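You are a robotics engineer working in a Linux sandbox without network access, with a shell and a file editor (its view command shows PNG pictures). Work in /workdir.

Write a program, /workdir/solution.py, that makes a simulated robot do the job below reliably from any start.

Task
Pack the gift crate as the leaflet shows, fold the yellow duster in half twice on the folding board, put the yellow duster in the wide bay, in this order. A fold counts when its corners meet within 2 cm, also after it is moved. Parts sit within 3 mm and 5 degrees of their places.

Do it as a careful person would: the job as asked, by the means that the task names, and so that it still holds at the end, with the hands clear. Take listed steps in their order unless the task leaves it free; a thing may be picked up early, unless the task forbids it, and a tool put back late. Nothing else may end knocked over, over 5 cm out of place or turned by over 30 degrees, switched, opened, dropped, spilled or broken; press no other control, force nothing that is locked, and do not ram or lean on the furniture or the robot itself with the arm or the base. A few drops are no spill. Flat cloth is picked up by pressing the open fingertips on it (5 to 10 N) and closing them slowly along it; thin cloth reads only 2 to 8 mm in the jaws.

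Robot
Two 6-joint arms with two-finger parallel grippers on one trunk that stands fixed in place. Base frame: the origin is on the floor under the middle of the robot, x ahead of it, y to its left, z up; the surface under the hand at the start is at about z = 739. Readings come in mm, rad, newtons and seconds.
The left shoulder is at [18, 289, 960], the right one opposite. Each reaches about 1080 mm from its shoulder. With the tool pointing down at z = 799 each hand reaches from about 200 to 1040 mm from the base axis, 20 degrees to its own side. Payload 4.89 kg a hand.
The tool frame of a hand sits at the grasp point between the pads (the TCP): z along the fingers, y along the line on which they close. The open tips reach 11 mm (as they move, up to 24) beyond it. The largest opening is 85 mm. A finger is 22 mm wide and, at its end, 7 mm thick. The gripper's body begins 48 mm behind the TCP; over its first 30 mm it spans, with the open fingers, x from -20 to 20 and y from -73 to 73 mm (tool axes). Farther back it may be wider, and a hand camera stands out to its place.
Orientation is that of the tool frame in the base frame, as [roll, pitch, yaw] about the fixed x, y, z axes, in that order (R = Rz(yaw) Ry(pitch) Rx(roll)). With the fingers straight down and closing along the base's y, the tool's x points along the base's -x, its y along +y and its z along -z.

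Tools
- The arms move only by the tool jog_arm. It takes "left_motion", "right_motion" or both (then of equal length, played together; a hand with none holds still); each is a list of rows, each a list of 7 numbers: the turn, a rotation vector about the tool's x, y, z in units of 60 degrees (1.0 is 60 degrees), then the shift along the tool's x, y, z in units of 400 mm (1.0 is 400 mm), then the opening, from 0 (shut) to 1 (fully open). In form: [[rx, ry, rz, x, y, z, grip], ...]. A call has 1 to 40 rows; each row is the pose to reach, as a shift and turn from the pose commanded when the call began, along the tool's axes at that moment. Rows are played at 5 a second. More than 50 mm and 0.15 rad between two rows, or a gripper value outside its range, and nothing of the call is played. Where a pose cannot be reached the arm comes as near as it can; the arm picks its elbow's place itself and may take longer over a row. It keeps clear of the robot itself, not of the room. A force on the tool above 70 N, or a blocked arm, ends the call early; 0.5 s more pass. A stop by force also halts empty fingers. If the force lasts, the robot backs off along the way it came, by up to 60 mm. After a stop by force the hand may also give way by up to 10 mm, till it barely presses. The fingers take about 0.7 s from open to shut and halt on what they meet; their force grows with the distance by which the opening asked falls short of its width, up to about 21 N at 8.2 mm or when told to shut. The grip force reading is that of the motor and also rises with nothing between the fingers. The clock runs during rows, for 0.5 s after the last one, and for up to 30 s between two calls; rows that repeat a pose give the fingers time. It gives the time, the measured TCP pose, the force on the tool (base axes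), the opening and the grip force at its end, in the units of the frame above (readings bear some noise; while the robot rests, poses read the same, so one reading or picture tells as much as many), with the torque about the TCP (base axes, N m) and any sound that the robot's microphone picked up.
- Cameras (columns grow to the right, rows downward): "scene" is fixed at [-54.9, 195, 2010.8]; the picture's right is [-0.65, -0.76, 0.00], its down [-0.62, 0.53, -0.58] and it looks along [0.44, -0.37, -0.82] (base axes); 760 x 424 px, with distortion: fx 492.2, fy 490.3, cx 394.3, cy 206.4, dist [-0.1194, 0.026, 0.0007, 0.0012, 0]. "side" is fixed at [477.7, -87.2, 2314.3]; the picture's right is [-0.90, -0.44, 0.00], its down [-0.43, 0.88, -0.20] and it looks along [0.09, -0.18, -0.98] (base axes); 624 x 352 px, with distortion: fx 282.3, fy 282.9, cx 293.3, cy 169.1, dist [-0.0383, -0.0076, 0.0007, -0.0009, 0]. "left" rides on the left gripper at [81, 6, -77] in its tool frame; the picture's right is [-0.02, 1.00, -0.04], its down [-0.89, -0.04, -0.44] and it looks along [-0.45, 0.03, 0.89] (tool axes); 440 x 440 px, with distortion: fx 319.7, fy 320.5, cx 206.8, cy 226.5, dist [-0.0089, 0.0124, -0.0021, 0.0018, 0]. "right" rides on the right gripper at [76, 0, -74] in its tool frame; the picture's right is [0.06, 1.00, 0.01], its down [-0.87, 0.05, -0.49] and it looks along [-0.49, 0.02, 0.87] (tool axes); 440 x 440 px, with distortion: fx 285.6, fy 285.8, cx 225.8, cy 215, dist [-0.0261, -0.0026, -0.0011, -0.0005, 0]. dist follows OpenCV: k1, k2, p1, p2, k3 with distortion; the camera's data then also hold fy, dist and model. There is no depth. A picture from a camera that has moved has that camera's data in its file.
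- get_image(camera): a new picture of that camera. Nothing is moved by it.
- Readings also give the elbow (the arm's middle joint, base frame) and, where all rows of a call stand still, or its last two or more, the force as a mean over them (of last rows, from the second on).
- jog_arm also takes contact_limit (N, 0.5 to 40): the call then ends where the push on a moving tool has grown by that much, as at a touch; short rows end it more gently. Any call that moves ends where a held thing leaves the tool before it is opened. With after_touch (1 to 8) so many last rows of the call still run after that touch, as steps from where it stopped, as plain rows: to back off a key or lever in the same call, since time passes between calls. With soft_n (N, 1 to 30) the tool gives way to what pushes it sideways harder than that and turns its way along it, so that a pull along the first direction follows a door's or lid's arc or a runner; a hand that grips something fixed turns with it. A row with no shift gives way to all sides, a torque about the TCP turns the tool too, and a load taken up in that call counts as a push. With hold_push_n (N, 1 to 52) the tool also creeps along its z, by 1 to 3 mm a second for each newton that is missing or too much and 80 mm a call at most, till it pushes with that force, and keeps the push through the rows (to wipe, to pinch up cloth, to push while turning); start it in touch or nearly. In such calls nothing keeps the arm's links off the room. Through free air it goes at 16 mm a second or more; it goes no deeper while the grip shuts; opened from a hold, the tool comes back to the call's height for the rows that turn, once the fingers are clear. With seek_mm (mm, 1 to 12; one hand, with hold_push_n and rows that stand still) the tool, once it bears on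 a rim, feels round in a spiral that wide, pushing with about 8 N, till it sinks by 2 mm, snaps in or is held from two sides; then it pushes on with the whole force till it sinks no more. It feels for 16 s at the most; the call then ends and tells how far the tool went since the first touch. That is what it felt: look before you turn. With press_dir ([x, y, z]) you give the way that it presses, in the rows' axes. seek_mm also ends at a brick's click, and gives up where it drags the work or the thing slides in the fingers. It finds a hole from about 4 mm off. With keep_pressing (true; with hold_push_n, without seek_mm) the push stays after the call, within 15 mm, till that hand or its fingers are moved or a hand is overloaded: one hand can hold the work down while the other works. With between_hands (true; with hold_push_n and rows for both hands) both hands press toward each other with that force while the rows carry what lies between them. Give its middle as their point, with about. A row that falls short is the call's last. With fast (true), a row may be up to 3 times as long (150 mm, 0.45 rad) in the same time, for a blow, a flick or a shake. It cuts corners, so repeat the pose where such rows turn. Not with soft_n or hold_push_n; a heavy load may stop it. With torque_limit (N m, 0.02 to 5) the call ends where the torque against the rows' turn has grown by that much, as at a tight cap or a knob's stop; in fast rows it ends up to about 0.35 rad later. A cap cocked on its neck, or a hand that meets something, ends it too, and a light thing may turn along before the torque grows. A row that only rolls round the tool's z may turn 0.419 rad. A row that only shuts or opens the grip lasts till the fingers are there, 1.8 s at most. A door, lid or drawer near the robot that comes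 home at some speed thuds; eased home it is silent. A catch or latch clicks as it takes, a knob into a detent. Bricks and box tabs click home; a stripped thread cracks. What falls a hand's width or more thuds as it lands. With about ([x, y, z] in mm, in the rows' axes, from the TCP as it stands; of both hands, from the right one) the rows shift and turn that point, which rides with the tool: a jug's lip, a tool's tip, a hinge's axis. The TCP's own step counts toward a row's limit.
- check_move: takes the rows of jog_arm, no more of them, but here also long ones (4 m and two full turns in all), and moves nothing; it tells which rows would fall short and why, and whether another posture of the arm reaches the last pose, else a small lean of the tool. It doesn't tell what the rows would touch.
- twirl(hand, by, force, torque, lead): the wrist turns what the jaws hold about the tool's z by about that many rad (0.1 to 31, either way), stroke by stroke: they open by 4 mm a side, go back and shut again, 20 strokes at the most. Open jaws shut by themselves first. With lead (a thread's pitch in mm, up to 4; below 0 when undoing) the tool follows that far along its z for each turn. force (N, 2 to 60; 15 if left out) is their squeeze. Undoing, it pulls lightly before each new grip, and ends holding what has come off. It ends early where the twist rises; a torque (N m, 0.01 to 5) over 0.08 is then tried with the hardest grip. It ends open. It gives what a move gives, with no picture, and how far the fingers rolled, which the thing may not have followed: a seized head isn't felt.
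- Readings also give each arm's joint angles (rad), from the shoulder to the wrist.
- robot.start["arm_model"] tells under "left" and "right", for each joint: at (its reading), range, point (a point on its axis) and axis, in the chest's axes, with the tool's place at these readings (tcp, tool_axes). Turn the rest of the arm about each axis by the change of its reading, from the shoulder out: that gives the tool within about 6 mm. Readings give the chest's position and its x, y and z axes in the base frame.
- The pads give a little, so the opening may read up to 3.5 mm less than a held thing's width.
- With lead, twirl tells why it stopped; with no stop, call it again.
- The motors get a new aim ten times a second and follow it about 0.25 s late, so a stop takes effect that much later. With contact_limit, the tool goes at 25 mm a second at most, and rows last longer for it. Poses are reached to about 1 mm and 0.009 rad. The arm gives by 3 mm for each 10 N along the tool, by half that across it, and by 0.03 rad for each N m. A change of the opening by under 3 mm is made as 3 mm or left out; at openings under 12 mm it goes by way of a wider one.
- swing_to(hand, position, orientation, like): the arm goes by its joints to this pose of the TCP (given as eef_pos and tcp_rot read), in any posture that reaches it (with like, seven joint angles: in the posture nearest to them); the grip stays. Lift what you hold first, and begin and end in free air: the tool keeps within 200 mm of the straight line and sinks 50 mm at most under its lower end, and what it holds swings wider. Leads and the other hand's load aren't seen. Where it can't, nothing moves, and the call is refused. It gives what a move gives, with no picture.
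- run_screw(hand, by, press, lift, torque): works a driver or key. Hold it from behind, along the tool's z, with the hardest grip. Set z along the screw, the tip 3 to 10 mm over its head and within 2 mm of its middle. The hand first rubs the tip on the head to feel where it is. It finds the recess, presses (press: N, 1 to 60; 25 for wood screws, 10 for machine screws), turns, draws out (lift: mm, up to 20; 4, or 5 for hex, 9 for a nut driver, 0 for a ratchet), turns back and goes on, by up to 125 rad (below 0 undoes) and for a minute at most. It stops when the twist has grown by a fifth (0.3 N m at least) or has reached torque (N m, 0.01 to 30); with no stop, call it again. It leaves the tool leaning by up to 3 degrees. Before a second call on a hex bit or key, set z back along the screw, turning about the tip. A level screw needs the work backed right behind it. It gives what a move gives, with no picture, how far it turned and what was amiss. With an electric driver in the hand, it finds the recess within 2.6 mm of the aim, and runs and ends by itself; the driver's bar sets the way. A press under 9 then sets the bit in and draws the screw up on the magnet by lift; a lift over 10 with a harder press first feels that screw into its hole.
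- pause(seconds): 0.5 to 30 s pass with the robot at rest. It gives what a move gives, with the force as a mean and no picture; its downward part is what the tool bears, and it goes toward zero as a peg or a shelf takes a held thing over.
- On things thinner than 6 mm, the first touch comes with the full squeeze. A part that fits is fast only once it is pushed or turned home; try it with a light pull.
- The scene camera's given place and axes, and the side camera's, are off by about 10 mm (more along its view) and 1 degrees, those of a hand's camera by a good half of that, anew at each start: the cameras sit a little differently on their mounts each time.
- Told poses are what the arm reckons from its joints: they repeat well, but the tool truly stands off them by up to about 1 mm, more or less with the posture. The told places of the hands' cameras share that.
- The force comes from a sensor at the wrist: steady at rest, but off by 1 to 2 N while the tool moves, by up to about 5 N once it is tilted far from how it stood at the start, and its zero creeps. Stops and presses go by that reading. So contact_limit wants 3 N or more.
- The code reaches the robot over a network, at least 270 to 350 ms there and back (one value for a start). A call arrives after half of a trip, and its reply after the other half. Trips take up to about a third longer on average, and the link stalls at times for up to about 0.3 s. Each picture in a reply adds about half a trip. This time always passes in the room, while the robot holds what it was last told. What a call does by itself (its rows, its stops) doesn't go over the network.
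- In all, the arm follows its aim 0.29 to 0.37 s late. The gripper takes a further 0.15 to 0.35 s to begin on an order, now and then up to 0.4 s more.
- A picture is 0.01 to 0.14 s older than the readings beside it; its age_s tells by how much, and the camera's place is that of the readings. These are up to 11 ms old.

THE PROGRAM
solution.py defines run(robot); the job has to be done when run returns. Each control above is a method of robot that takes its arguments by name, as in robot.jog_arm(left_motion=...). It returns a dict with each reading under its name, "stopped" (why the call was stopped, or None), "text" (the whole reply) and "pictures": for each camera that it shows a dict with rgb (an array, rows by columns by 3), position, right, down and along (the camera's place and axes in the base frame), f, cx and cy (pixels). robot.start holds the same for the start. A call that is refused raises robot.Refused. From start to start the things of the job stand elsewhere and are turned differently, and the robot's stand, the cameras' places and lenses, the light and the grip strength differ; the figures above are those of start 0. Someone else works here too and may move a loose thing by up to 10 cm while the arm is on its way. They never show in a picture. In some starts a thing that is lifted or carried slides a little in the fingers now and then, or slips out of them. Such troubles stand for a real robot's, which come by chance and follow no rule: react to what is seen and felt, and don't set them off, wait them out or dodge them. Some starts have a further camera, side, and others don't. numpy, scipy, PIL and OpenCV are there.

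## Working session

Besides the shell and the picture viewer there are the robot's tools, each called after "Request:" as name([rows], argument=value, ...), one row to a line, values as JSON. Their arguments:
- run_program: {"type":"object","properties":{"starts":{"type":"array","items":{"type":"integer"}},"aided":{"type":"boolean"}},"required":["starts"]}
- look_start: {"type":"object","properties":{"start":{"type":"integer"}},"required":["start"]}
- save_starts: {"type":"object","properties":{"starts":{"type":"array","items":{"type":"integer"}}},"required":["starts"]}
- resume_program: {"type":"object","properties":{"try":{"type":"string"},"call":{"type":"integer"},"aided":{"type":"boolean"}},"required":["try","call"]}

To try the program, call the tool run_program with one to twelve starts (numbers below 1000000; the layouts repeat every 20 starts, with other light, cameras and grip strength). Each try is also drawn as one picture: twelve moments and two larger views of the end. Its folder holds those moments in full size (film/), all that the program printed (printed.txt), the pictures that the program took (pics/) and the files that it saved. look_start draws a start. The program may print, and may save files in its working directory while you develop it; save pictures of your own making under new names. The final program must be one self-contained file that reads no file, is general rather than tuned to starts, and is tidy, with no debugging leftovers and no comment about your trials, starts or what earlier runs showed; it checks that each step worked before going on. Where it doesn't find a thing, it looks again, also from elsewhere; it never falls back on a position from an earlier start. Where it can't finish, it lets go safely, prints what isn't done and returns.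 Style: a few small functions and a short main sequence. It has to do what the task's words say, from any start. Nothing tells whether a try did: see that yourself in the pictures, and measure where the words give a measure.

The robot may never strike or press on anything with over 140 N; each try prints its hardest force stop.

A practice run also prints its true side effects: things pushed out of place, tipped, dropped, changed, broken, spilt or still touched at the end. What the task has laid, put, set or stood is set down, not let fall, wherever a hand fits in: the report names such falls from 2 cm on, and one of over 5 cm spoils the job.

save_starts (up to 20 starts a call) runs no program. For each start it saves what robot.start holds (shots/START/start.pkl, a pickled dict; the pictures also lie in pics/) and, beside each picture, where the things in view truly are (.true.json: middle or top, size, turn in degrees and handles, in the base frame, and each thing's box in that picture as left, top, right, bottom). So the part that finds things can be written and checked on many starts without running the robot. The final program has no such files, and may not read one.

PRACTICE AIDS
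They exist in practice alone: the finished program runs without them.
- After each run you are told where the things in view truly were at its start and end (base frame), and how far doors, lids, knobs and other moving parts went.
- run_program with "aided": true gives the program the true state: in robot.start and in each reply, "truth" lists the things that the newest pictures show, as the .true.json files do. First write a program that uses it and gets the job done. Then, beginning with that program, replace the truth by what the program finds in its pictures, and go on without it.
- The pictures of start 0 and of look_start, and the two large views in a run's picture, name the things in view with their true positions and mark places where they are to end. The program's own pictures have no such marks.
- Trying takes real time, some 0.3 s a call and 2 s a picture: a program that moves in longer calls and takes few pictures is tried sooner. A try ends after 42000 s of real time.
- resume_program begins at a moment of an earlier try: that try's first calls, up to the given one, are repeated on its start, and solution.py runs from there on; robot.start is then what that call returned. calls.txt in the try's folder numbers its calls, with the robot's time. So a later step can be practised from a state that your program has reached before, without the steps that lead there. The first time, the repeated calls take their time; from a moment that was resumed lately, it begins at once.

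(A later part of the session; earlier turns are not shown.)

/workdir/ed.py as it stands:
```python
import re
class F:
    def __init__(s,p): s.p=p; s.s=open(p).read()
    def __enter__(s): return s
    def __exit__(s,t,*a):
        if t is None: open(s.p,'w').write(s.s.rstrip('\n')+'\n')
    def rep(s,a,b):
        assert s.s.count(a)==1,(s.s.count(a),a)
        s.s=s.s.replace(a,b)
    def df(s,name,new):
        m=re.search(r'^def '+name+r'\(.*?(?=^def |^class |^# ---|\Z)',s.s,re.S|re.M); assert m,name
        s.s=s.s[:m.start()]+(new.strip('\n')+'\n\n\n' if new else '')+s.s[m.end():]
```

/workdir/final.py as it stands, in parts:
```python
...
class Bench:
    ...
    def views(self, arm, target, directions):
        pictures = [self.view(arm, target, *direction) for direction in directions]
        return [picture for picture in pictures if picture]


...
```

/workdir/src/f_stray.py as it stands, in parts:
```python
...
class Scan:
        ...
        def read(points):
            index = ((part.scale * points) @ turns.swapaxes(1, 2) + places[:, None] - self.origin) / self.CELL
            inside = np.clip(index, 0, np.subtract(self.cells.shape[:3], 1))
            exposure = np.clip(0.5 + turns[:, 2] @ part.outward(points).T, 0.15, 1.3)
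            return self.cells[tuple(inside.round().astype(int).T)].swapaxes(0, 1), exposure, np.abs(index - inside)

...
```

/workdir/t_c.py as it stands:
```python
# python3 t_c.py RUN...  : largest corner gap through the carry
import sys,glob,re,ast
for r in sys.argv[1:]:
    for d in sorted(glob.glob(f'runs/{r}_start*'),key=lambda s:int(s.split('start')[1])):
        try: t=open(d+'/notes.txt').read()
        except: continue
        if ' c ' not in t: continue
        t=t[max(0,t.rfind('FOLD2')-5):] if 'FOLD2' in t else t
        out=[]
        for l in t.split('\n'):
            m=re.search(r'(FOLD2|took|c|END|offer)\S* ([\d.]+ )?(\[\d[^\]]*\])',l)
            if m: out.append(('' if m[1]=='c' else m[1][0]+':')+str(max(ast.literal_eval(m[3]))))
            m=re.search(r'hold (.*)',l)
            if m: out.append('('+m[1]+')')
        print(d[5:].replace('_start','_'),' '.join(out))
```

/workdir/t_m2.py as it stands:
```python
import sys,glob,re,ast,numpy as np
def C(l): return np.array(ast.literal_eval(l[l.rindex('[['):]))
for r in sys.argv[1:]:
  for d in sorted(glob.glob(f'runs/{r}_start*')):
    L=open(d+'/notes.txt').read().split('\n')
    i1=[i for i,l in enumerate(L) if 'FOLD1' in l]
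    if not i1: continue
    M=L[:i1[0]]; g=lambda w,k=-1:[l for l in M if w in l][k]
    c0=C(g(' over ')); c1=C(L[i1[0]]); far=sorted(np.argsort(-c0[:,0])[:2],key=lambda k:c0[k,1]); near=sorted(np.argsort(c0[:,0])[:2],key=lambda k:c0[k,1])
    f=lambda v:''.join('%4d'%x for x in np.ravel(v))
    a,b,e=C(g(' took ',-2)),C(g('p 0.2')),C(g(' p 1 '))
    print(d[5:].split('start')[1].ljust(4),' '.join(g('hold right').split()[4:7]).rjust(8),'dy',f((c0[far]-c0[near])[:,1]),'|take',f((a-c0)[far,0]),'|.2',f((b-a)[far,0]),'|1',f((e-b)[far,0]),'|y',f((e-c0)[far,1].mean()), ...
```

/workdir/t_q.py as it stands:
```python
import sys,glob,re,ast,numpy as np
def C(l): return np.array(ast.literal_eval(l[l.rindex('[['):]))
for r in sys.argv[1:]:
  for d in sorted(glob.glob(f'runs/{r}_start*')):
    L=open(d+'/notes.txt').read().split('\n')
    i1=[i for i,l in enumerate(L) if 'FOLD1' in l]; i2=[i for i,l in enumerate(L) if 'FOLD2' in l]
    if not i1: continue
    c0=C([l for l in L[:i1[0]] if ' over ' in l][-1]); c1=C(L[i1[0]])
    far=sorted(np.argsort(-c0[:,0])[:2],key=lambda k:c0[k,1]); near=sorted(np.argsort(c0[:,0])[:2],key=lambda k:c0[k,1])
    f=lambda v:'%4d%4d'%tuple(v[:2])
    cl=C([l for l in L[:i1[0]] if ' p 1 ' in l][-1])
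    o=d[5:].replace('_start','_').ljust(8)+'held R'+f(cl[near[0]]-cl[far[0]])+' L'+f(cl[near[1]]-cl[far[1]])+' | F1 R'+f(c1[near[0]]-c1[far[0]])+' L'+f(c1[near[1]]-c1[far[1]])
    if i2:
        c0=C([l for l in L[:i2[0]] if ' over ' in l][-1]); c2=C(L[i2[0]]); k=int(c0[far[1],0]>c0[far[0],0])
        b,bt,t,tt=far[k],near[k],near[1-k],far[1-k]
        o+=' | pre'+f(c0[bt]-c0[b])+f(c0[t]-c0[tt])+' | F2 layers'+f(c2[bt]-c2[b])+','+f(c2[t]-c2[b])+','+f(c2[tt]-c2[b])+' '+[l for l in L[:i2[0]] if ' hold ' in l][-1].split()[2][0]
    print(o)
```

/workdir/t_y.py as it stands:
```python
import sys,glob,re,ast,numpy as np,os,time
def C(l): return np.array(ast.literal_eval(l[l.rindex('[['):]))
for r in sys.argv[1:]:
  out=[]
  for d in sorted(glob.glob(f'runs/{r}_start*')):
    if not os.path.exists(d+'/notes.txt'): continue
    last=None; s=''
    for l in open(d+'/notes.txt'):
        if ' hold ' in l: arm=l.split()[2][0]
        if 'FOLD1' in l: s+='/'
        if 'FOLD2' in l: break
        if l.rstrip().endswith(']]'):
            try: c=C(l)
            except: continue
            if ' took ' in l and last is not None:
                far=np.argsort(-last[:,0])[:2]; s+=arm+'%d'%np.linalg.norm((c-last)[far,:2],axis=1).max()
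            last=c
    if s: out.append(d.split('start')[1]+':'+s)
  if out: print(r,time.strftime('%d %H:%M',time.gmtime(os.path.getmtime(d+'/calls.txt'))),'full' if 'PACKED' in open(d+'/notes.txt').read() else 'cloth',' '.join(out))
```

Request:
run_program(starts=[1030,1031,1032,1033,1035,1037,1038,1039,1042,1044,1045,1049], aided=true)

```text
start 1030: the program ran to its end; ended at 222 s after 120 calls; force stops 0; side effects: none; picture: runs/097_start1030/film.png
truly, at the start (base frame, mm): long pale divider middle [531.0, -216.0, 764.0], turned 81.0 degrees; short dark divider middle [568.0, -222.0, 764.0], turned -99.0 degrees; long pale divider middle [677.0, -239.0, 764.0], turned -99.0 degrees; short dark divider middle [604.0, -228.0, 764.0], turned -99.0 degrees; name board middle [643.0, -220.0, 764.0], turned 79.0 degrees; feed bottle middle [402.0, -130.0, 785.0], turned -2.0 degrees; twine spool middle [503.0, -116.0, 772.0], turned 140.0 degrees; oil bottle middle [508.0, -338.0, 785.0], turned -96.0 degrees; seedling pot middle [574.0, -341.0, 771.0], turned 100.0 degrees; wax jar middle [459.0, -165.0, 771.0], turned 77.0 degrees; seedling pot middle [367.0, -243.0, 771.0], turned 83.0 degrees; yellow duster middle [583.0, 302.0, 760.0], its own corners [[636.0, 367.0, 743.0], [676.0, 305.0, 747.0], [487.0, 250.0, 743.0], [546.0, 374.0, 743.0]], 30% lying open; folding board top [582.0, 292.0, 742.0], turned -99.0 degrees; wide bay top [458.0, 21.0, 743.0], turned -97.0 degrees; gift crate middle [520.0, 14.0, 763.0], turned -97.0 degrees; leaflet middle [822.0, -36.0, 862.0], turned -98.0 degrees
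truly, at the end (base frame, mm): long pale divider middle [614.0, 4.0, 765.0], turned -97.0 degrees; short dark divider middle [568.0, -222.0, 764.0], turned -99.0 degrees; long pale divider middle [676.0, -247.0, 764.0], turned -100.0 degrees; short dark divider middle [604.0, -228.0, 764.0], turned -99.0 degrees; name board middle [643.0, -220.0, 764.0], turned 79.0 degrees; feed bottle middle [402.0, -130.0, 785.0], turned -2.0 degrees; twine spool middle [503.0, -116.0, 772.0], turned 140.0 degrees; oil bottle middle [508.0, -338.0, 785.0], turned -96.0 degrees; seedling pot middle [574.0, -341.0, 771.0], turned 100.0 degrees; wax jar middle [459.0, -165.0, 771.0], turned 77.0 degrees; seedling pot middle [367.0, -243.0, 771.0], turned 83.0 degrees; yellow duster middle [583.0, 302.0, 760.0], its own corners [[636.0, 367.0, 743.0], [676.0, 305.0, 747.0], [487.0, 250.0, 743.0], [546.0, 374.0, 743.0]], 30% lying open; wide bay top [457.0, 21.0, 743.0], turned -97.0 degrees; leaflet middle [822.0, -36.0, 862.0], turned -98.0 degrees; gift crate middle [519.0, 14.0, 763.0], turned -97.0 degrees; wooden pot middle [695.0, -551.0, 1207.0], turned -97.0 degrees

start 1031: the program ran to its end; ended at 1436 s after 751 calls; force stops 0; side effects: none; picture: runs/097_start1031/film.png
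truly, at the start (base frame, mm): long pale divider middle [623.0, -393.0, 758.0], turned -103.0 degrees; short dark divider middle [551.0, -377.0, 758.0], turned -103.0 degrees; long pale divider middle [656.0, -410.0, 758.0], turned -104.0 degrees; short dark divider middle [587.0, -385.0, 758.0], turned -103.0 degrees; name board middle [517.0, -362.0, 758.0], turned -105.0 degrees; feed bottle middle [698.0, -518.0, 779.0], turned 9.0 degrees; twine spool middle [360.0, -349.0, 766.0], turned 166.0 degrees; oil bottle middle [394.0, -251.0, 779.0], turned 143.0 degrees; seedling pot middle [433.0, -351.0, 765.0], turned 108.0 degrees; wax jar middle [401.0, -440.0, 765.0], turned -82.0 degrees; seedling pot middle [332.0, -428.0, 765.0], turned -168.0 degrees; yellow duster middle [580.0, 133.0, 753.0], its own corners [[695.0, 159.0, 745.0], [670.0, 87.0, 749.0], [461.0, 105.0, 737.0], [586.0, 211.0, 742.0]], 35% lying open; folding board top [599.0, 135.0, 737.0], turned -103.0 degrees; wide bay top [480.0, -111.0, 738.0], turned -106.0 degrees; gift crate middle [540.0, -128.0, 757.0], turned -106.0 degrees; wooden pot middle [656.0, -713.0, 1201.0], turned -101.0 degrees
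truly, at the end (base frame, mm): long pale divider middle [628.0, -154.0, 759.0], turned -107.0 degrees; short dark divider middle [633.0, -125.0, 759.0], turned -16.0 degrees; long pale divider middle [569.0, -137.0, 759.0], turned -107.0 degrees; short dark divider middle [614.0, -182.0, 759.0], turned -17.0 degrees; name board middle [391.0, -83.0, 759.0], turned -107.0 degrees; feed bottle middle [675.0, -107.0, 785.0], turned 51.0 degrees; twine spool middle [658.0, -162.0, 772.0], turned 177.0 degrees; oil bottle middle [641.0, -220.0, 785.0], turned 154.0 degrees; seedling pot middle [580.0, -203.0, 771.0], turned 73.0 degrees; wax jar middle [599.0, -146.0, 771.0], turned -11.0 degrees; seedling pot middle [616.0, -89.0, 771.0], turned 163.0 degrees; yellow duster middle [479.0, -114.0, 743.0], its own corners [[437.0, -39.0, 740.0], [442.0, -38.0, 741.0], [423.0, -44.0, 741.0], [441.0, -42.0, 739.0]], 27% lying open; folding board top [599.0, 135.0, 737.0], turned -103.0 degrees; wide bay top [478.0, -110.0, 738.0], turned -107.0 degrees; gift crate middle [537.0, -128.0, 757.0], turned -107.0 degrees; leaflet middle [865.0, -236.0, 862.0], turned -107.0 degrees
Done: the crate is packed and the folded duster lies in its wide bay.

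start 1032: the program ran to its end; ended at 1180 s after 634 calls; force stops 0; side effects: none; picture: runs/097_start1032/film.png
truly, at the start (base frame, mm): long pale divider middle [787.0, -36.0, 762.0], turned -83.0 degrees; short dark divider middle [718.0, -39.0, 762.0], turned -82.0 degrees; long pale divider middle [821.0, -24.0, 762.0], turned -82.0 degrees; short dark divider middle [752.0, -34.0, 762.0], turned -82.0 degrees; name board middle [686.0, -59.0, 762.0], turned -80.0 degrees; feed bottle middle [648.0, -156.0, 781.0], turned -92.0 degrees; twine spool middle [552.0, -135.0, 769.0], turned 79.0 degrees; oil bottle middle [441.0, 40.0, 781.0], turned -143.0 degrees; seedling pot middle [507.0, -2.0, 769.0], turned -78.0 degrees; wax jar middle [622.0, 29.0, 768.0], turned 40.0 degrees; seedling pot middle [628.0, -66.0, 769.0], turned 106.0 degrees; yellow duster middle [552.0, 407.0, 759.0], its own corners [[613.0, 500.0, 759.0], [636.0, 434.0, 754.0], [448.0, 333.0, 742.0], [559.0, 476.0, 753.0]], 29% lying open; folding board top [577.0, 456.0, 742.0], turned -82.0 degrees; wide bay top [535.0, 164.0, 742.0], turned -90.0 degrees; gift crate middle [595.0, 164.0, 761.0], turned -90.0 degrees
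truly, at the end (base frame, mm): long pale divider middle [685.0, 163.0, 763.0], turned -90.0 degrees; short dark divider middle [681.0, 191.0, 763.0], turned 0.0 degrees; long pale divider middle [626.0, 163.0, 763.0], turned -90.0 degrees; short dark divider middle [681.0, 134.0, 763.0], turned 0.0 degrees; name board middle [448.0, 164.0, 763.0], turned -90.0 degrees; feed bottle middle [715.0, 220.0, 787.0], turned -54.0 degrees; twine spool middle [715.0, 162.0, 775.0], turned 101.0 degrees; oil bottle middle [714.0, 105.0, 787.0], turned -121.0 degrees; seedling pot middle [654.0, 219.0, 775.0], turned -91.0 degrees; wax jar middle [656.0, 163.0, 774.0], turned 1.0 degrees; seedling pot middle [654.0, 106.0, 775.0], turned 179.0 degrees; yellow duster middle [536.0, 163.0, 746.0], its own corners [[479.0, 221.0, 743.0], [474.0, 219.0, 744.0], [462.0, 222.0, 745.0], [485.0, 226.0, 746.0]], 26% lying open; folding board top [577.0, 456.0, 742.0], turned -82.0 degrees; wide bay top [534.0, 163.0, 742.0], turned -90.0 degrees; gift crate middle [594.0, 163.0, 761.0], turned -90.0 degrees; leaflet middle [950.0, 227.0, 863.0], turned -75.0 degrees
Done: the crate is packed and the folded duster lies in its wide bay.

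start 1033: the program ran to its end; ended at 540 s after 289 calls; force stops 0; side effects: none; picture: runs/097_start1033/film.png
truly, at the start (base frame, mm): long pale divider middle [829.0, 63.0, 772.0], turned -77.0 degrees; short dark divider middle [761.0, 48.0, 772.0], turned -77.0 degrees; long pale divider middle [727.0, 40.0, 772.0], turned 103.0 degrees; short dark divider middle [795.0, 56.0, 772.0], turned -77.0 degrees; name board middle [863.0, 71.0, 772.0], turned 103.0 degrees; feed bottle middle [584.0, -3.0, 792.0], turned 75.0 degrees; twine spool middle [658.0, -40.0, 780.0], turned 153.0 degrees; oil bottle middle [597.0, -100.0, 792.0], turned 27.0 degrees; seedling pot middle [533.0, -33.0, 779.0], turned -76.0 degrees; wax jar middle [559.0, 80.0, 779.0], turned -110.0 degrees; seedling pot middle [660.0, 96.0, 779.0], turned 20.0 degrees; yellow duster middle [571.0, 527.0, 769.0], its own corners [[622.0, 634.0, 770.0], [665.0, 566.0, 757.0], [501.0, 420.0, 753.0], [473.0, 575.0, 753.0]], 37% lying open; folding board top [583.0, 531.0, 752.0], turned -77.0 degrees; wide bay top [562.0, 227.0, 753.0], turned -79.0 degrees; gift crate middle [621.0, 238.0, 771.0], turned -79.0 degrees
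truly, at the end (base frame, mm): long pale divider middle [652.0, 245.0, 773.0], turned -79.0 degrees; short dark divider middle [712.0, 228.0, 773.0], turned 11.0 degrees; long pale divider middle [711.0, 256.0, 773.0], turned 101.0 degrees; short dark divider middle [701.0, 284.0, 773.0], turned 11.0 degrees; name board middle [863.0, 71.0, 772.0], turned 103.0 degrees; feed bottle middle [728.0, 318.0, 798.0], turned 104.0 degrees; twine spool middle [738.0, 262.0, 786.0], turned -178.0 degrees; oil bottle middle [750.0, 206.0, 798.0], turned 57.0 degrees; seedling pot middle [671.0, 307.0, 785.0], turned 11.0 degrees; wax jar middle [559.0, 80.0, 779.0], turned -110.0 degrees; seedling pot middle [653.0, 30.0, 779.0], turned 19.0 degrees; yellow duster middle [571.0, 527.0, 769.0], its own corners [[622.0, 634.0, 770.0], [665.0, 566.0, 757.0], [501.0, 420.0, 753.0], [473.0, 575.0, 753.0]], 37% lying open; folding board top [583.0, 531.0, 752.0], turned -77.0 degrees; wide bay top [563.0, 227.0, 753.0], turned -79.0 degrees; gift crate middle [621.0, 239.0, 771.0], turned -79.0 degrees; leaflet middle [977.0, 222.0, 887.0], turned -72.0 degrees

start 1035: the program ran to its end; ended at 1903 s after 1002 calls; force stops 0; side effects: none; picture: runs/097_start1035/film.png
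truly, at the start (base frame, mm): long pale divider middle [698.0, -300.0, 770.0], turned 85.0 degrees; short dark divider middle [768.0, -306.0, 770.0], turned 85.0 degrees; long pale divider middle [627.0, -286.0, 770.0], turned -95.0 degrees; short dark divider middle [733.0, -294.0, 770.0], turned 85.0 degrees; name board middle [663.0, -297.0, 770.0], turned 85.0 degrees; feed bottle middle [703.0, -430.0, 790.0], turned 36.0 degrees; twine spool middle [447.0, -239.0, 778.0], turned 125.0 degrees; oil bottle middle [426.0, -344.0, 790.0], turned -72.0 degrees; seedling pot middle [564.0, -397.0, 777.0], turned -113.0 degrees; wax jar middle [535.0, -313.0, 777.0], turned -73.0 degrees; seedling pot middle [553.0, -202.0, 777.0], turned 85.0 degrees; yellow duster middle [627.0, 192.0, 766.0], its own corners [[680.0, 298.0, 766.0], [702.0, 229.0, 767.0], [557.0, 103.0, 750.0], [537.0, 246.0, 751.0]], 34% lying open; folding board top [637.0, 217.0, 750.0], turned -95.0 degrees; wide bay top [534.0, -64.0, 751.0], turned -92.0 degrees; gift crate middle [594.0, -67.0, 769.0], turned -92.0 degrees; wooden pot middle [812.0, -616.0, 1215.0], turned -93.0 degrees
truly, at the end (base frame, mm): long pale divider middle [684.0, -70.0, 771.0], turned 88.0 degrees; short dark divider middle [679.0, -99.0, 771.0], turned -2.0 degrees; long pale divider middle [625.0, -68.0, 771.0], turned -92.0 degrees; short dark divider middle [680.0, -42.0, 771.0], turned -2.0 degrees; name board middle [444.0, -61.0, 771.0], turned -92.0 degrees; feed bottle middle [715.0, -14.0, 796.0], turned 128.0 degrees; twine spool middle [714.0, -72.0, 784.0], turned 128.0 degrees; oil bottle middle [712.0, -129.0, 796.0], turned -54.0 degrees; seedling pot middle [652.0, -127.0, 783.0],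 turned -92.0 degrees; wax jar middle [654.0, -70.0, 783.0], turned -10.0 degrees; seedling pot middle [656.0, -11.0, 783.0], turned 87.0 degrees; yellow duster middle [535.0, -66.0, 757.0], its own corners [[472.0, -7.0, 757.0], [478.0, -5.0, 757.0], [466.0, -11.0, 758.0], [477.0, -10.0, 752.0]], 26% lying open; folding board top [637.0, 217.0, 750.0], turned -95.0 degrees; wide bay top [532.0, -64.0, 751.0], turned -92.0 degrees; gift crate middle [592.0, -67.0, 769.0], turned -92.0 degrees; leaflet middle [981.0, -130.0, 884.0], turned -95.0 degrees
Done: the crate is packed and the folded duster lies in its wide bay.

start 1037: the program ran to its end; ended at 444 s after 228 calls; force stops 0; side effects: none; picture: runs/097_start1037/film.png
truly, at the start (base frame, mm): long pale divider middle [770.0, -334.0, 769.0], turned -93.0 degrees; short dark divider middle [702.0, -330.0, 769.0], turned -93.0 degrees; long pale divider middle [803.0, -336.0, 769.0], turned -93.0 degrees; short dark divider middle [736.0, -337.0, 769.0], turned -91.0 degrees; name board middle [669.0, -329.0, 769.0], turned -93.0 degrees; feed bottle middle [501.0, -344.0, 788.0], turned 110.0 degrees; twine spool middle [571.0, -255.0, 776.0], turned -96.0 degrees; oil bottle middle [473.0, -214.0, 788.0], turned -116.0 degrees; seedling pot middle [623.0, -432.0, 776.0], turned -78.0 degrees; wax jar middle [467.0, -416.0, 775.0], turned -11.0 degrees; seedling pot middle [592.0, -375.0, 776.0], turned -85.0 degrees; yellow duster middle [652.0, 225.0, 766.0], its own corners [[739.0, 288.0, 762.0], [727.0, 206.0, 754.0], [546.0, 185.0, 751.0], [614.0, 319.0, 751.0]], 35% lying open; folding board top [660.0, 182.0, 750.0], turned -93.0 degrees; wide bay top [564.0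, -109.0, 751.0], turned -102.0 degrees; gift crate middle [620.0, -121.0, 768.0], turned -102.0 degrees; wooden pot middle [860.0, -644.0, 1212.0], turned -91.0 degrees
truly, at the end (base frame, mm): long pale divider middle [706.0, -140.0, 770.0], turned -103.0 degrees; short dark divider middle [707.0, -112.0, 770.0], turned -12.0 degrees; long pale divider middle [651.0, -128.0, 770.0], turned -103.0 degrees; short dark divider middle [696.0, -166.0, 770.0], turned -13.0 degrees; name board middle [669.0, -329.0, 769.0], turned -93.0 degrees; feed bottle middle [502.0, -339.0, 788.0], turned 114.0 degrees; twine spool middle [736.0, -146.0, 782.0], turned -90.0 degrees; oil bottle middle [473.0, -214.0, 788.0], turned -116.0 degrees; seedling pot middle [623.0, -432.0, 776.0], turned -78.0 degrees; wax jar middle [467.0, -416.0, 775.0], turned -11.0 degrees; seedling pot middle [592.0, -375.0, 776.0], turned -85.0 degrees; yellow duster middle [652.0, 225.0, 766.0], its own corners [[739.0, 288.0, 762.0], [727.0, 206.0, 754.0], [546.0, 185.0, 751.0], [614.0, 319.0, 751.0]], 35% lying open; folding board top [660.0, 182.0, 750.0], turned -93.0 degrees; wide bay top [564.0, -108.0, 751.0], turned -102.0 degrees; gift crate middle [620.0, -121.0, 768.0], turned -102.0 degrees

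start 1038: the program ran to its end; ended at 1130 s after 601 calls; force stops 0; side effects: none; picture: runs/097_start1038/film.png
truly, at the start (base frame, mm): long pale divider middle [797.0, -71.0, 771.0], turned -78.0 degrees; short dark divider middle [722.0, -72.0, 771.0], turned -78.0 degrees; long pale divider middle [831.0, -49.0, 771.0], turned -78.0 degrees; short dark divider middle [758.0, -64.0, 771.0], turned -78.0 degrees; name board middle [685.0, -80.0, 771.0], turned -78.0 degrees; feed bottle middle [533.0, -170.0, 793.0], turned -108.0 degrees; twine spool middle [468.0, -50.0, 779.0], turned -133.0 degrees; oil bottle middle [562.0, -32.0, 793.0], turned 16.0 degrees; seedling pot middle [758.0, -198.0, 779.0], turned -172.0 degrees; wax jar middle [633.0, -210.0, 778.0], turned -98.0 degrees; seedling pot middle [607.0, -124.0, 779.0], turned 73.0 degrees; yellow duster middle [536.0, 347.0, 765.0], its own corners [[554.0, 463.0, 771.0], [609.0, 414.0, 754.0], [471.0, 249.0, 750.0], [509.0, 396.0, 769.0]], 32% lying open; folding board top [550.0, 412.0, 750.0], turned -78.0 degrees; wide bay top [556.0, 109.0, 751.0], turned -68.0 degrees; leaflet middle [942.0, 204.0, 878.0], turned -68.0 degrees; gift crate middle [615.0, 134.0, 770.0], turned -68.0 degrees
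truly, at the end (base frame, mm): long pale divider middle [705.0, 172.0, 772.0], turned -68.0 degrees; short dark divider middle [712.0, 142.0, 772.0], turned 23.0 degrees; long pale divider middle [647.0, 148.0, 772.0], turned -67.0 degrees; short dark divider middle [689.0, 198.0, 772.0], turned 23.0 degrees; name board middle [472.0, 74.0, 772.0], turned -67.0 degrees; feed bottle middle [710.0, 240.0, 799.0], turned -71.0 degrees; twine spool middle [735.0, 185.0, 786.0], turned -92.0 degrees; oil bottle middle [758.0, 128.0, 799.0], turned 41.0 degrees; seedling pot middle [699.0, 104.0, 785.0], turned -67.0 degrees; wax jar middle [676.0, 160.0, 785.0], turned -102.0 degrees; seedling pot middle [653.0, 217.0, 785.0], turned 113.0 degrees; yellow duster middle [561.0, 111.0, 753.0], its own corners [[484.0, 145.0, 751.0], [483.0, 143.0, 752.0], [477.0, 142.0, 753.0], [480.0, 141.0, 754.0]], 26% lying open; folding board top [550.0, 412.0, 750.0], turned -78.0 degrees; wide bay top [556.0, 110.0, 751.0], turned -67.0 degrees; gift crate middle [615.0, 134.0, 770.0], turned -67.0 degrees; leaflet middle [942.0, 204.0, 878.0], turned -68.0 degrees
Done: the crate is packed and the folded duster lies in its wide bay.

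start 1039: the program ran to its end; ended at 1104 s after 592 calls; force stops 0; side effects: none; picture: runs/097_start1039/film.png
truly, at the start (base frame, mm): long pale divider middle [810.0, -266.0, 755.0], turned -92.0 degrees; short dark divider middle [740.0, -271.0, 755.0], turned -91.0 degrees; long pale divider middle [844.0, -254.0, 755.0], turned -91.0 degrees; short dark divider middle [775.0, -271.0, 755.0], turned -91.0 degrees; name board middle [705.0, -270.0, 755.0], turned -91.0 degrees; feed bottle middle [519.0, -257.0, 775.0], turned 136.0 degrees; twine spool middle [609.0, -166.0, 763.0], turned -139.0 degrees; oil bottle middle [626.0, -239.0, 775.0], turned -83.0 degrees; seedling pot middle [738.0, -385.0, 762.0], turned -152.0 degrees; wax jar middle [662.0, -353.0, 762.0], turned -65.0 degrees; seedling pot middle [573.0, -313.0, 762.0], turned 152.0 degrees; yellow duster middle [656.0, 215.0, 751.0], its own corners [[744.0, 301.0, 750.0], [744.0, 229.0, 745.0], [563.0, 155.0, 736.0], [555.0, 273.0, 736.0]], 35% lying open; folding board top [679.0, 240.0, 736.0], turned -91.0 degrees; wide bay top [589.0, -32.0, 736.0], turned -99.0 degrees; gift crate middle [648.0, -41.0, 754.0], turned -99.0 degrees; wooden pot middle [910.0, -578.0, 1198.0], turned -89.0 degrees
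truly, at the end (base frame, mm): long pale divider middle [680.0, -45.0, 756.0], turned -98.0 degrees; short dark divider middle [739.0, -25.0, 756.0], turned -9.0 degrees; long pale divider middle [739.0, -53.0, 756.0], turned -99.0 degrees; short dark divider middle [730.0, -81.0, 756.0], turned -9.0 degrees; name board middle [506.0, -19.0, 756.0], turned -98.0 degrees; feed bottle middle [777.0, -3.0, 781.0], turned 158.0 degrees; twine spool middle [767.0, -58.0, 769.0], turned -177.0 degrees; oil bottle middle [760.0, -113.0, 781.0], turned -78.0 degrees; seedling pot middle [702.0, -106.0, 768.0], turned -9.0 degrees; wax jar middle [710.0, -49.0, 768.0], turned -12.0 degrees; seedling pot middle [717.0, 6.0, 768.0], turned 171.0 degrees; yellow duster middle [594.0, -35.0, 740.0], its own corners [[544.0, 35.0, 737.0], [546.0, 31.0, 738.0], [540.0, 35.0, 739.0], [539.0, 30.0, 740.0]], 27% lying open; folding board top [679.0, 240.0, 736.0], turned -91.0 degrees; wide bay top [590.0, -32.0, 736.0], turned -98.0 degrees; gift crate middle [649.0, -41.0, 754.0], turned -98.0 degrees; leaflet middle [1007.0, -42.0, 858.0], turned -92.0 degrees
Done: the crate is packed and the folded duster lies in its wide bay.

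start 1042: the program ran to its end; ended at 2174 s after 1139 calls; force stops 1, the hardest at 84 N; side effects: none; picture: runs/097_start1042/film.png
truly, at the start (base frame, mm): long pale divider middle [713.0, 52.0, 764.0], turned -77.0 degrees; short dark divider middle [648.0, 41.0, 764.0], turned -76.0 degrees; long pale divider middle [746.0, 60.0, 764.0], turned -77.0 degrees; short dark divider middle [683.0, 36.0, 764.0], turned -77.0 degrees; name board middle [614.0, 38.0, 764.0], turned -74.0 degrees; feed bottle middle [501.0, 56.0, 783.0], turned -84.0 degrees; twine spool middle [497.0, -128.0, 771.0], turned -44.0 degrees; oil bottle middle [430.0, 38.0, 783.0], turned 61.0 degrees; seedling pot middle [576.0, -70.0, 771.0], turned -84.0 degrees; wax jar middle [527.0, -1.0, 770.0], turned 102.0 degrees; seedling pot middle [448.0, -63.0, 771.0], turned -60.0 degrees; yellow duster middle [439.0, 507.0, 761.0], its own corners [[501.0, 590.0, 759.0], [524.0, 527.0, 752.0], [342.0, 417.0, 746.0], [409.0, 580.0, 754.0]], 34% lying open; folding board top [462.0, 516.0, 745.0], turned -77.0 degrees; wide bay top [468.0, 241.0, 746.0], turned -83.0 degrees; gift crate middle [524.0, 248.0, 763.0], turned -83.0 degrees; leaflet middle [842.0, 306.0, 881.0], turned -84.0 degrees
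truly, at the end (base frame, mm): long pale divider middle [610.0, 258.0, 765.0], turned -83.0 degrees; short dark divider middle [609.0, 232.0, 765.0], turned 7.0 degrees; long pale divider middle [555.0, 252.0, 765.0], turned -83.0 degrees; short dark divider middle [603.0, 284.0, 765.0], turned 7.0 degrees; name board middle [388.0, 232.0, 765.0], turned -83.0 degrees; feed bottle middle [632.0, 316.0, 788.0], turned -47.0 degrees; twine spool middle [638.0, 262.0, 777.0], turned -6.0 degrees; oil bottle middle [644.0, 209.0, 788.0], turned 85.0 degrees; seedling pot middle [590.0, 202.0, 776.0], turned -83.0 degrees; wax jar middle [583.0, 256.0, 776.0], turned 80.0 degrees; seedling pot middle [576.0, 310.0, 776.0], turned -83.0 degrees; yellow duster middle [471.0, 239.0, 751.0], its own corners [[394.0, 282.0, 762.0], [410.0, 291.0, 746.0], [403.0, 290.0, 747.0], [401.0, 289.0, 758.0]], 27% lying open; folding board top [462.0, 516.0, 745.0], turned -77.0 degrees; wide bay top [468.0, 242.0, 746.0], turned -83.0 degrees; gift crate middle [524.0, 248.0, 763.0], turned -83.0 degrees; leaflet middle [842.0, 306.0, 881.0], turned -84.0 degrees
Done: the crate is packed and the folded duster lies in its wide bay.

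start 1044: the program ran to its end; ended at 1377 s after 715 calls; force stops 0; side effects: none; picture: runs/097_start1044/film.png
truly, at the start (base frame, mm): long pale divider middle [699.0, -271.0, 759.0], turned -95.0 degrees; short dark divider middle [629.0, -265.0, 759.0], turned -95.0 degrees; long pale divider middle [733.0, -274.0, 759.0], turned -95.0 degrees; short dark divider middle [664.0, -268.0, 759.0], turned -95.0 degrees; name board middle [594.0, -262.0, 759.0], turned -95.0 degrees; feed bottle middle [400.0, -287.0, 779.0], turned -174.0 degrees; twine spool middle [466.0, -256.0, 767.0], turned 39.0 degrees; oil bottle middle [462.0, -157.0, 779.0], turned -11.0 degrees; seedling pot middle [537.0, -362.0, 766.0], turned 163.0 degrees; wax jar middle [406.0, -360.0, 766.0], turned 40.0 degrees; seedling pot middle [540.0, -190.0, 766.0], turned 90.0 degrees; yellow duster middle [600.0, 210.0, 755.0], its own corners [[700.0, 288.0, 756.0], [686.0, 236.0, 746.0], [499.0, 153.0, 740.0], [564.0, 276.0, 757.0]], 31% lying open; folding board top [603.0, 249.0, 739.0], turned -95.0 degrees; wide bay top [507.0, -22.0, 740.0], turned -108.0 degrees; gift crate middle [563.0, -41.0, 758.0], turned -108.0 degrees; wooden pot middle [779.0, -584.0, 1205.0], turned -93.0 degrees
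truly, at the end (base frame, mm): long pale divider middle [650.0, -69.0, 760.0], turned -108.0 degrees; short dark divider middle [654.0, -40.0, 760.0], turned -18.0 degrees; long pale divider middle [594.0, -51.0, 760.0], turned -108.0 degrees; short dark divider middle [638.0, -95.0, 760.0], turned -18.0 degrees; name board middle [426.0, 4.0, 760.0], turned -108.0 degrees; feed bottle middle [696.0, -24.0, 785.0], turned -142.0 degrees; twine spool middle [679.0, -78.0, 773.0], turned 26.0 degrees; oil bottle middle [660.0, -133.0, 785.0], turned -10.0 degrees; seedling pot middle [605.0, -114.0, 772.0], turned 162.0 degrees; wax jar middle [622.0, -60.0, 772.0], turned 101.0 degrees; seedling pot middle [639.0, -7.0, 772.0], turned 72.0 degrees; yellow duster middle [506.0, -26.0, 744.0], its own corners [[461.0, 51.0, 744.0], [468.0, 49.0, 744.0], [453.0, 46.0, 745.0], [468.0, 47.0, 741.0]], 27% lying open; folding board top [603.0, 249.0, 739.0], turned -95.0 degrees; wide bay top [507.0, -22.0, 740.0], turned -108.0 degrees; gift crate middle [564.0, -41.0, 758.0], turned -108.0 degrees; leaflet middle [917.0, -73.0, 875.0], turned -85.0 degrees
Done: the crate is packed and the folded duster lies in its wide bay.

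start 1045: the program ran to its end; ended at 1333 s after 696 calls; force stops 0; side effects: none; picture: runs/097_start1045/film.png
truly, at the start (base frame, mm): long pale divider middle [789.0, -17.0, 760.0], turned -80.0 degrees; short dark divider middle [718.0, -24.0, 760.0], turned -80.0 degrees; long pale divider middle [824.0, -5.0, 760.0], turned -80.0 degrees; short dark divider middle [753.0, -18.0, 760.0], turned -80.0 degrees; name board middle [680.0, -22.0, 760.0], turned -80.0 degrees; feed bottle middle [535.0, -170.0, 780.0], turned -139.0 degrees; twine spool middle [580.0, 24.0, 767.0], turned 9.0 degrees; oil bottle middle [595.0, -165.0, 780.0], turned -175.0 degrees; seedling pot middle [743.0, -145.0, 767.0], turned 96.0 degrees; wax jar middle [497.0, -94.0, 766.0], turned 161.0 degrees; seedling pot middle [489.0, 10.0, 767.0], turned 162.0 degrees; yellow duster middle [531.0, 472.0, 757.0], its own corners [[613.0, 557.0, 755.0], [616.0, 509.0, 742.0], [429.0, 402.0, 740.0], [528.0, 534.0, 749.0]], 31% lying open; folding board top [560.0, 465.0, 739.0], turned -80.0 degrees; wide bay top [527.0, 184.0, 740.0], turned -80.0 degrees; gift crate middle [588.0, 195.0, 759.0], turned -80.0 degrees
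truly, at the end (base frame, mm): long pale divider middle [680.0, 212.0, 761.0], turned -79.0 degrees; short dark divider middle [671.0, 240.0, 761.0], turned 11.0 degrees; long pale divider middle [621.0, 201.0, 761.0], turned -79.0 degrees; short dark divider middle [682.0, 182.0, 761.0], turned 10.0 degrees; name board middle [440.0, 167.0, 761.0], turned -79.0 degrees; feed bottle middle [701.0, 275.0, 786.0], turned -108.0 degrees; twine spool middle [710.0, 218.0, 774.0], turned 24.0 degrees; oil bottle middle [722.0, 160.0, 786.0], turned -145.0 degrees; seedling pot middle [661.0, 149.0, 773.0], turned 100.0 degrees; wax jar middle [651.0, 206.0, 773.0], turned 146.0 degrees; seedling pot middle [639.0, 264.0, 773.0], turned -170.0 degrees; yellow duster middle [536.0, 179.0, 746.0], its own corners [[465.0, 230.0, 741.0], [460.0, 224.0, 741.0], [454.0, 219.0, 749.0], [472.0, 216.0, 741.0]], 27% lying open; folding board top [560.0, 465.0, 739.0], turned -80.0 degrees; wide bay top [528.0, 184.0, 740.0], turned -79.0 degrees; gift crate middle [588.0, 195.0, 759.0], turned -79.0 degrees
Done: the crate is packed and the folded duster lies in its wide bay.

start 1049: the program ran to its end; ended at 506 s after 270 calls; force stops 0; side effects: none; picture: runs/097_start1049/film.png
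truly, at the start (base frame, mm): long pale divider middle [815.0, 8.0, 759.0], turned -76.0 degrees; short dark divider middle [750.0, -8.0, 759.0], turned -76.0 degrees; long pale divider middle [848.0, 17.0, 759.0], turned -76.0 degrees; short dark divider middle [782.0, 0.0, 759.0], turned -76.0 degrees; name board middle [718.0, -20.0, 759.0], turned -74.0 degrees; feed bottle middle [556.0, 21.0, 779.0], turned -100.0 degrees; twine spool middle [654.0, 51.0, 766.0], turned -46.0 degrees; oil bottle middle [523.0, -22.0, 779.0], turned 119.0 degrees; seedling pot middle [662.0, -104.0, 766.0], turned 113.0 degrees; wax jar middle [618.0, -32.0, 765.0], turned 8.0 degrees; seedling pot middle [596.0, -119.0, 766.0], turned -68.0 degrees; yellow duster middle [552.0, 456.0, 755.0], its own corners [[612.0, 560.0, 754.0], [643.0, 504.0, 740.0], [478.0, 364.0, 740.0], [450.0, 503.0, 740.0]], 38% lying open; folding board top [560.0, 471.0, 740.0], turned -76.0 degrees; wide bay top [567.0, 201.0, 741.0], turned -73.0 degrees; gift crate middle [622.0, 218.0, 758.0], turned -73.0 degrees
truly, at the end (base frame, mm): long pale divider middle [709.0, 243.0, 760.0], turned -73.0 degrees; short dark divider middle [712.0, 216.0, 760.0], turned 16.0 degrees; long pale divider middle [654.0, 227.0, 760.0], turned -74.0 degrees; short dark divider middle [696.0, 268.0, 760.0], turned 16.0 degrees; name board middle [718.0, -20.0, 759.0], turned -74.0 degrees; feed bottle middle [721.0, 303.0, 784.0], turned -66.0 degrees; twine spool middle [736.0, 250.0, 772.0], turned -28.0 degrees; oil bottle middle [752.0, 199.0, 784.0], turned 136.0 degrees; seedling pot middle [683.0, -156.0, 766.0], turned 115.0 degrees; wax jar middle [618.0, -32.0, 765.0], turned 8.0 degrees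; seedling pot middle [596.0, -119.0, 766.0], turned -68.0 degrees; yellow duster middle [552.0, 456.0, 755.0], its own corners [[612.0, 560.0, 754.0], [643.0, 504.0, 740.0], [478.0, 364.0, 740.0], [450.0, 503.0, 740.0]], 38% lying open; wide bay top [568.0, 201.0, 741.0], turned -74.0 degrees; wooden pot middle [992.0, -262.0, 1205.0], turned -74.0 degrees; gift crate middle [623.0, 217.0, 758.0], turned -74.0 degrees; wooden pot middle [979.0, -214.0, 687.0], turned -87.0 degrees
```

```bash
cd /workdir; grep -E 'CRASH|FAILED' runs/097*/notes.txt | cut -c1-250 | head -5; python3 t_c.py 097; python3 t_y.py 097; for d in runs/097*; do echo -n "${d##*start}: "; grep ' jolt' $d/notes.txt | awk '{printf "%s ",$3}'; echo; done
```

```text
runs/097_start1030/notes.txt:222 CRASH [('run', 2248), ('pack', 1540), ('search', 1429), ('locate', 1394), ('__init__', 1338)] ValueError('operands could not be broadcast together with shapes (220,208) (2,) ')
runs/097_start1033/notes.txt:539 CRASH [('run', 2248), ('pack', 1540), ('search', 1429), ('locate', 1394), ('__init__', 1338)] ValueError('operands could not be broadcast together with shapes (220,208) (2,) ')
runs/097_start1037/notes.txt:443 CRASH [('run', 2248), ('pack', 1540), ('search', 1429), ('locate', 1394), ('__init__', 1338)] ValueError('operands could not be broadcast together with shapes (220,208) (2,) ')
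runs/097_start1049/notes.txt:506 CRASH [('run', 2248), ('pack', 1540), ('search', 1429), ('locate', 1394), ('__init__', 1338)] ValueError('operands could not be broadcast together with shapes (220,208) (2,) ')
097_1031 F:16 (right -72 0 0 48 41) t:16 16 15 16 16 17 17 18 19 24 26 19 19 19 E:19
097_1032 F:23 (right -69 25 15 40 83) t:25 26 27 27 27 28 27 27 26 28 24 26 24 23 E:23
097_1035 F:13 (right -72 25 15 48 37) t:12 12 11 12 12 11 12 13 12 16 19 12 13 13 E:13
097_1038 F:12 (right -71 25 15 40 71) t:11 11 11 12 12 12 12 11 11 11 16 8 7 7 E:7
097_1039 F:14 (right -71 25 0 56 -24) t:12 10 8 8 7 7 7 6 5 5 8 6 6 7 E:7
097_1042 F:18 (right -72 15 0 36 92) t:20 16 15 16 17 18 19 20 21 24 33 26 25 25 E:24
097_1044 F:14 (right -71 15 15 40 49) t:13 13 13 12 13 13 13 13 14 15 17 16 14 14 E:15
097_1045 F:18 (right -74 15 15 40 90) t:16 16 15 15 15 15 15 16 18 20 27 17 16 23 E:19
097 01 00:00 cloth 1031:r0l4r2l0/r1 1032:r2l8/l0 1035:r7r0r0l1r1l1/r6 1038:r0l0/r0 1039:r1l1/l1 1042:r5r1r6r0l2/l1l0 1044:r6r0l1/r4 1045:r0l0/l1
1030: 
1031: 3.4 6.0 2.6 0.9 1.5 4.6 
1032: 1.8 0.5 1.3 0.9 
1033: 
1035: 5.7 4.0 2.3 6.0 1.1 4.9 9.4 2.9 
1037: 
1038: 1.6 0.9 9.4 0.4 
1039: 1.1 0.8 1.8 9.6 
1042: 6.4 4.3 6.1 3.5 0.8 4.7 4.7 1.2 
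1044: 6.0 0.7 0.6 5.6 0.6 
1045: 2.7 3.7 0.9 3.0 
1049: 
```

```bash
cd /workdir; sed -n 21,37p src/f_stray.py; diff <(grep -A16 "def __init__(self, pictures, middle, known" runs/083_start182/solution.py) <(grep -A16 "def __init__(self, pictures, middle, known" runs/079_start141/solution.py); python3 t_q.py 097; python3 t_m2.py 097
```

```text
    def __init__(self, pictures, middle, known, furniture):
        ground = middle + sheet(*[np.arange(-self.HALF, self.HALF, self.CELL)] * 2)
        self.origin, self.furniture, views, layers = ground[0, 0], furniture, [], []
        for picture in pictures:
            news = picture.clear.copy()
            for thing in known:
                lines = picture.pixels(thing.pose(thing.scale * thing.edges(thing.pose.local(picture.pose.p))))
                cv2.polylines(news, lines.round().astype(np.int32), False, 0, 4)
            weights = np.dstack([news, picture.clear])
            views.append(np.dstack([edge_tensors(picture) * weights.repeat([9, 3], -1), weights]))
        for z in np.arange(0, self.HEIGHT, self.CELL):
            total = sum(cv2.remap(view, np.float32(picture.pixels(ground + z * UP)), None, cv2.INTER_LINEAR)
                        for picture, view in zip(pictures, views))
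            views = np.float32(np.maximum(total[..., 12:], [0.6 * len(pictures), 1]))
            layers.append(total[..., :12] / views.repeat([9, 3], -1))
        self.cells = np.stack(layers, 2)

097_1031held R  -3   0 L -19   4 | F1 R   2  -1 L -13   1 | pre  -1   1  -2 -15 | F2 layers   3   0,   1  -9,  -7   5 r
097_1032held R  -9   5 L  -4  -9 | F1 R  -2   3 L  25 -11 | pre  -1  -3   6  26 | F2 layers  -1  -3,   5  11,  10 -12 l
097_1035held R  -5  -8 L -22   8 | F1 R   2  -1 L -12  -3 | pre   0   2   3 -11 | F2 layers   0   5,  -2  -5,  -7   8 r
097_1038held R  -5   1 L  -1   2 | F1 R   1   0 L   6   1 | pre  -5   2  -8   2 | F2 layers  -4   2,   8   1,  -1   2 r
097_1039held R  -4   5 L  -6   3 | F1 R  -1   7 L   4   4 | pre  -8  -2  -5   2 | F2 layers  -6  -3,  -7   1, -14   2 l
097_1042held R   0   7 L -14  -3 | F1 R   7   0 L  -2  -1 | pre   1   5   0  -1 | F2 layers   3   5,   3   6,  -1  12 l
097_1044held R  -2  -2 L -19   2 | F1 R   7  -2 L -13   2 | pre   1   7  -1 -13 | F2 layers   1   8,  -1  -3,  -5  10 r
097_1045held R -11 -10 L -18   4 | F1 R   3  -6 L  -6  -7 | pre   6   2   3  -5 | F2 layers  12  -1,  -4   3,  -3   9 l
1031   0 0 48 dy    7   4 |take    1   0 |.2    0   0 |1    0   5 |y    0 |E    2 -13  -1   1
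1032 30 15 40 dy    6   5 |take    2   0 |.2    1  -6 |1    1   2 |y    3 |E   -2  25   3 -11
1035   0 0 48 dy    2  11 |take    1  -1 |.2    0   3 |1   -1   7 |y    2 |E    2 -12  -1  -3
1038 45 15 48 dy   -6 -13 |take    0   0 |.2    0   0 |1    2   0 |y    0 |E    1   6   0   1
1039  30 0 56 dy   -3  -3 |take    0  -1 |.2    0   1 |1    3   0 |y    0 |E   -1   4   7   4
1042  15 0 40 dy   16  17 |take    0   0 |.2    0  -2 |1   -3  13 |y    0 |E    7  -2   0  -1
1044  15 0 40 dy   11   5 |take    0   0 |.2    0   1 |1   -1   4 |y    1 |E    7 -13  -2   2
1045 30 15 40 dy    2  11 |take    0   0 |.2    0   0 |1    1   5 |y    1 |E    3  -6  -6  -7
```

```bash
cd /workdir && python3 - <<'E'
from ed import F
with F('src/f_stray.py') as f:
    f.rep('            views = np.float32(np.maximum','            counts = np.float32(np.maximum')
    f.rep('/ views.repeat([9, 3], -1))','/ counts.repeat([9, 3], -1))')
E
cat > t_b.py <<'E'
import sys,glob,re,ast,numpy as np
def C(l): return np.array(ast.literal_eval(l[l.rindex('[['):]))
R=[]
for r in sys.argv[1:]:
  for d in sorted(glob.glob(f'runs/{r}_start*')):
    L=open(d+'/notes.txt').read().split('\n')
    i1=[i for i,l in enumerate(L) if 'FOLD1' in l]
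    if not i1: continue
    M=L[:i1[0]]; g=lambda w,k=-1:[l for l in M if w in l][k]
    o=g(' over '); ov=np.array(o[o.index('[')+1:o.index(']')].split(),float)
    c0=C(o); c1=C(L[i1[0]]); far=sorted(np.argsort(-c0[:,0])[:2],key=lambda k:c0[k,1]); near=sorted(np.argsort(c0[:,0])[:2],key=lambda k:c0[k,1])
    A=[ast.literal_eval(l[l.index('['):]) for l in M[M.index(o):] if ' AIM ' in l]; h=C(g(' p 1 ')); rel=C(g(' p 1.05')); w=ast.literal_eval('['+g(' p 1 ').split('[')[1])
    row=[int(r),int(d.split('start')[1])]
    for k in (0,1):
        goal=A[-1][k][1][0]; drift=goal-5-A[0][k][0][0]
        row+=[ov[k],c0[near[k],2],w[k]*10,c1[near[k],0]-goal,drift-(h-c0)[far[k],0],(c1-h)[far[k],0],(c1[near[k]]-c1[far[k]])[0]]
    R.append(row)
R=np.array(R)
if __name__=='__main__':
  print('          | over z w bite drifterr farlater E')
  for r in R:
    if max(abs(r[8]),abs(r[15]))>=9: print('%3d %4d |'%tuple(r[:2])+('%4d'*7+' |')*2%tuple(np.round(r[2:])))
  np.set_printoptions(precision=1,suppress=True,linewidth=200); print(R[:,2:].mean(0),R[:,2:].std(0),sep='\n')
E
python3 t_b.py 081 083 090 097
```

```text
          | over z w bite drifterr farlater E
 81  149 |  25 -13  15  29  -6  -1  18 |  18   2  15  18 -11   1  -9 |
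 81  188 |  23 -14  15  14  -6   1  -1 |   9   1  15  13  -7   0 -11 |
 83  149 |  20 -10  15  31  -5  -1  19 |  10   3  15  12 -12   0 -13 |
 83  176 |  19 -17  17  18  -3   2   6 |  19 -21  17   2  -7   1 -19 |
 83  180 |  24 -11  17  10 -10   1 -12 |  11   8  17  18  -3   1   3 |
 83  189 |  20 -13  16  14 -10   0  -6 |  23  -5  13  16   4   0  -9 |
 90 1001 |  19 -10  17  17 -18   2  -8 |  10   0  17  22  16   0  21 |
 90 1002 |  14  -7  16  19   2  -1  14 |  13   5  16   9  -5   0 -10 |
 90 1003 |  26  -9  15  13  -3   1   0 |  17  -4  15  15  -7   2 -13 |
 90 1004 |  16  -4  17  17  -5   0   8 |  15   0  17   5  -8   0 -12 |
 90 1005 |  22 -16  15  24  -8   4   6 |  16 -11  21  48   5   3  36 |
 90 1009 |  14   2  14  13 -14   1  -6 |  18   1  14  23  -3   0   9 |
 90 1012 |  11  -3  17  20   3   2  16 |  10   4  17  25 -15   2  -7 |
 90 1016 |  18 -11  16  19 -12   2  -3 |  11   6  16  18   6   0  12 |
 97 1031 |  21 -11  17  16  -2   2   2 |  18  -6  17  12  -8   1 -13 |
 97 1032 |  21  -8  15  13  -8   1  -2 |  30 -28  24  32  -1   1  25 |
 97 1035 |  18  -9  16  18  -2   3   2 |  16  -2  16  19 -10   3 -12 |
 97 1044 |  18 -10  15  19  -2   2   7 |  18   0  15  12  -8   0 -13 |
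[18.9 -7.8 15.9 15.9 -6.   1.   1.3 16.2 -4.8 16.2 18.8 -3.7  0.9 -0.3]
[ 4.1  5.5  1.   4.6  3.9  1.1  6.6  4.5  7.3  1.7  7.   5.6  0.9 10.5]
```

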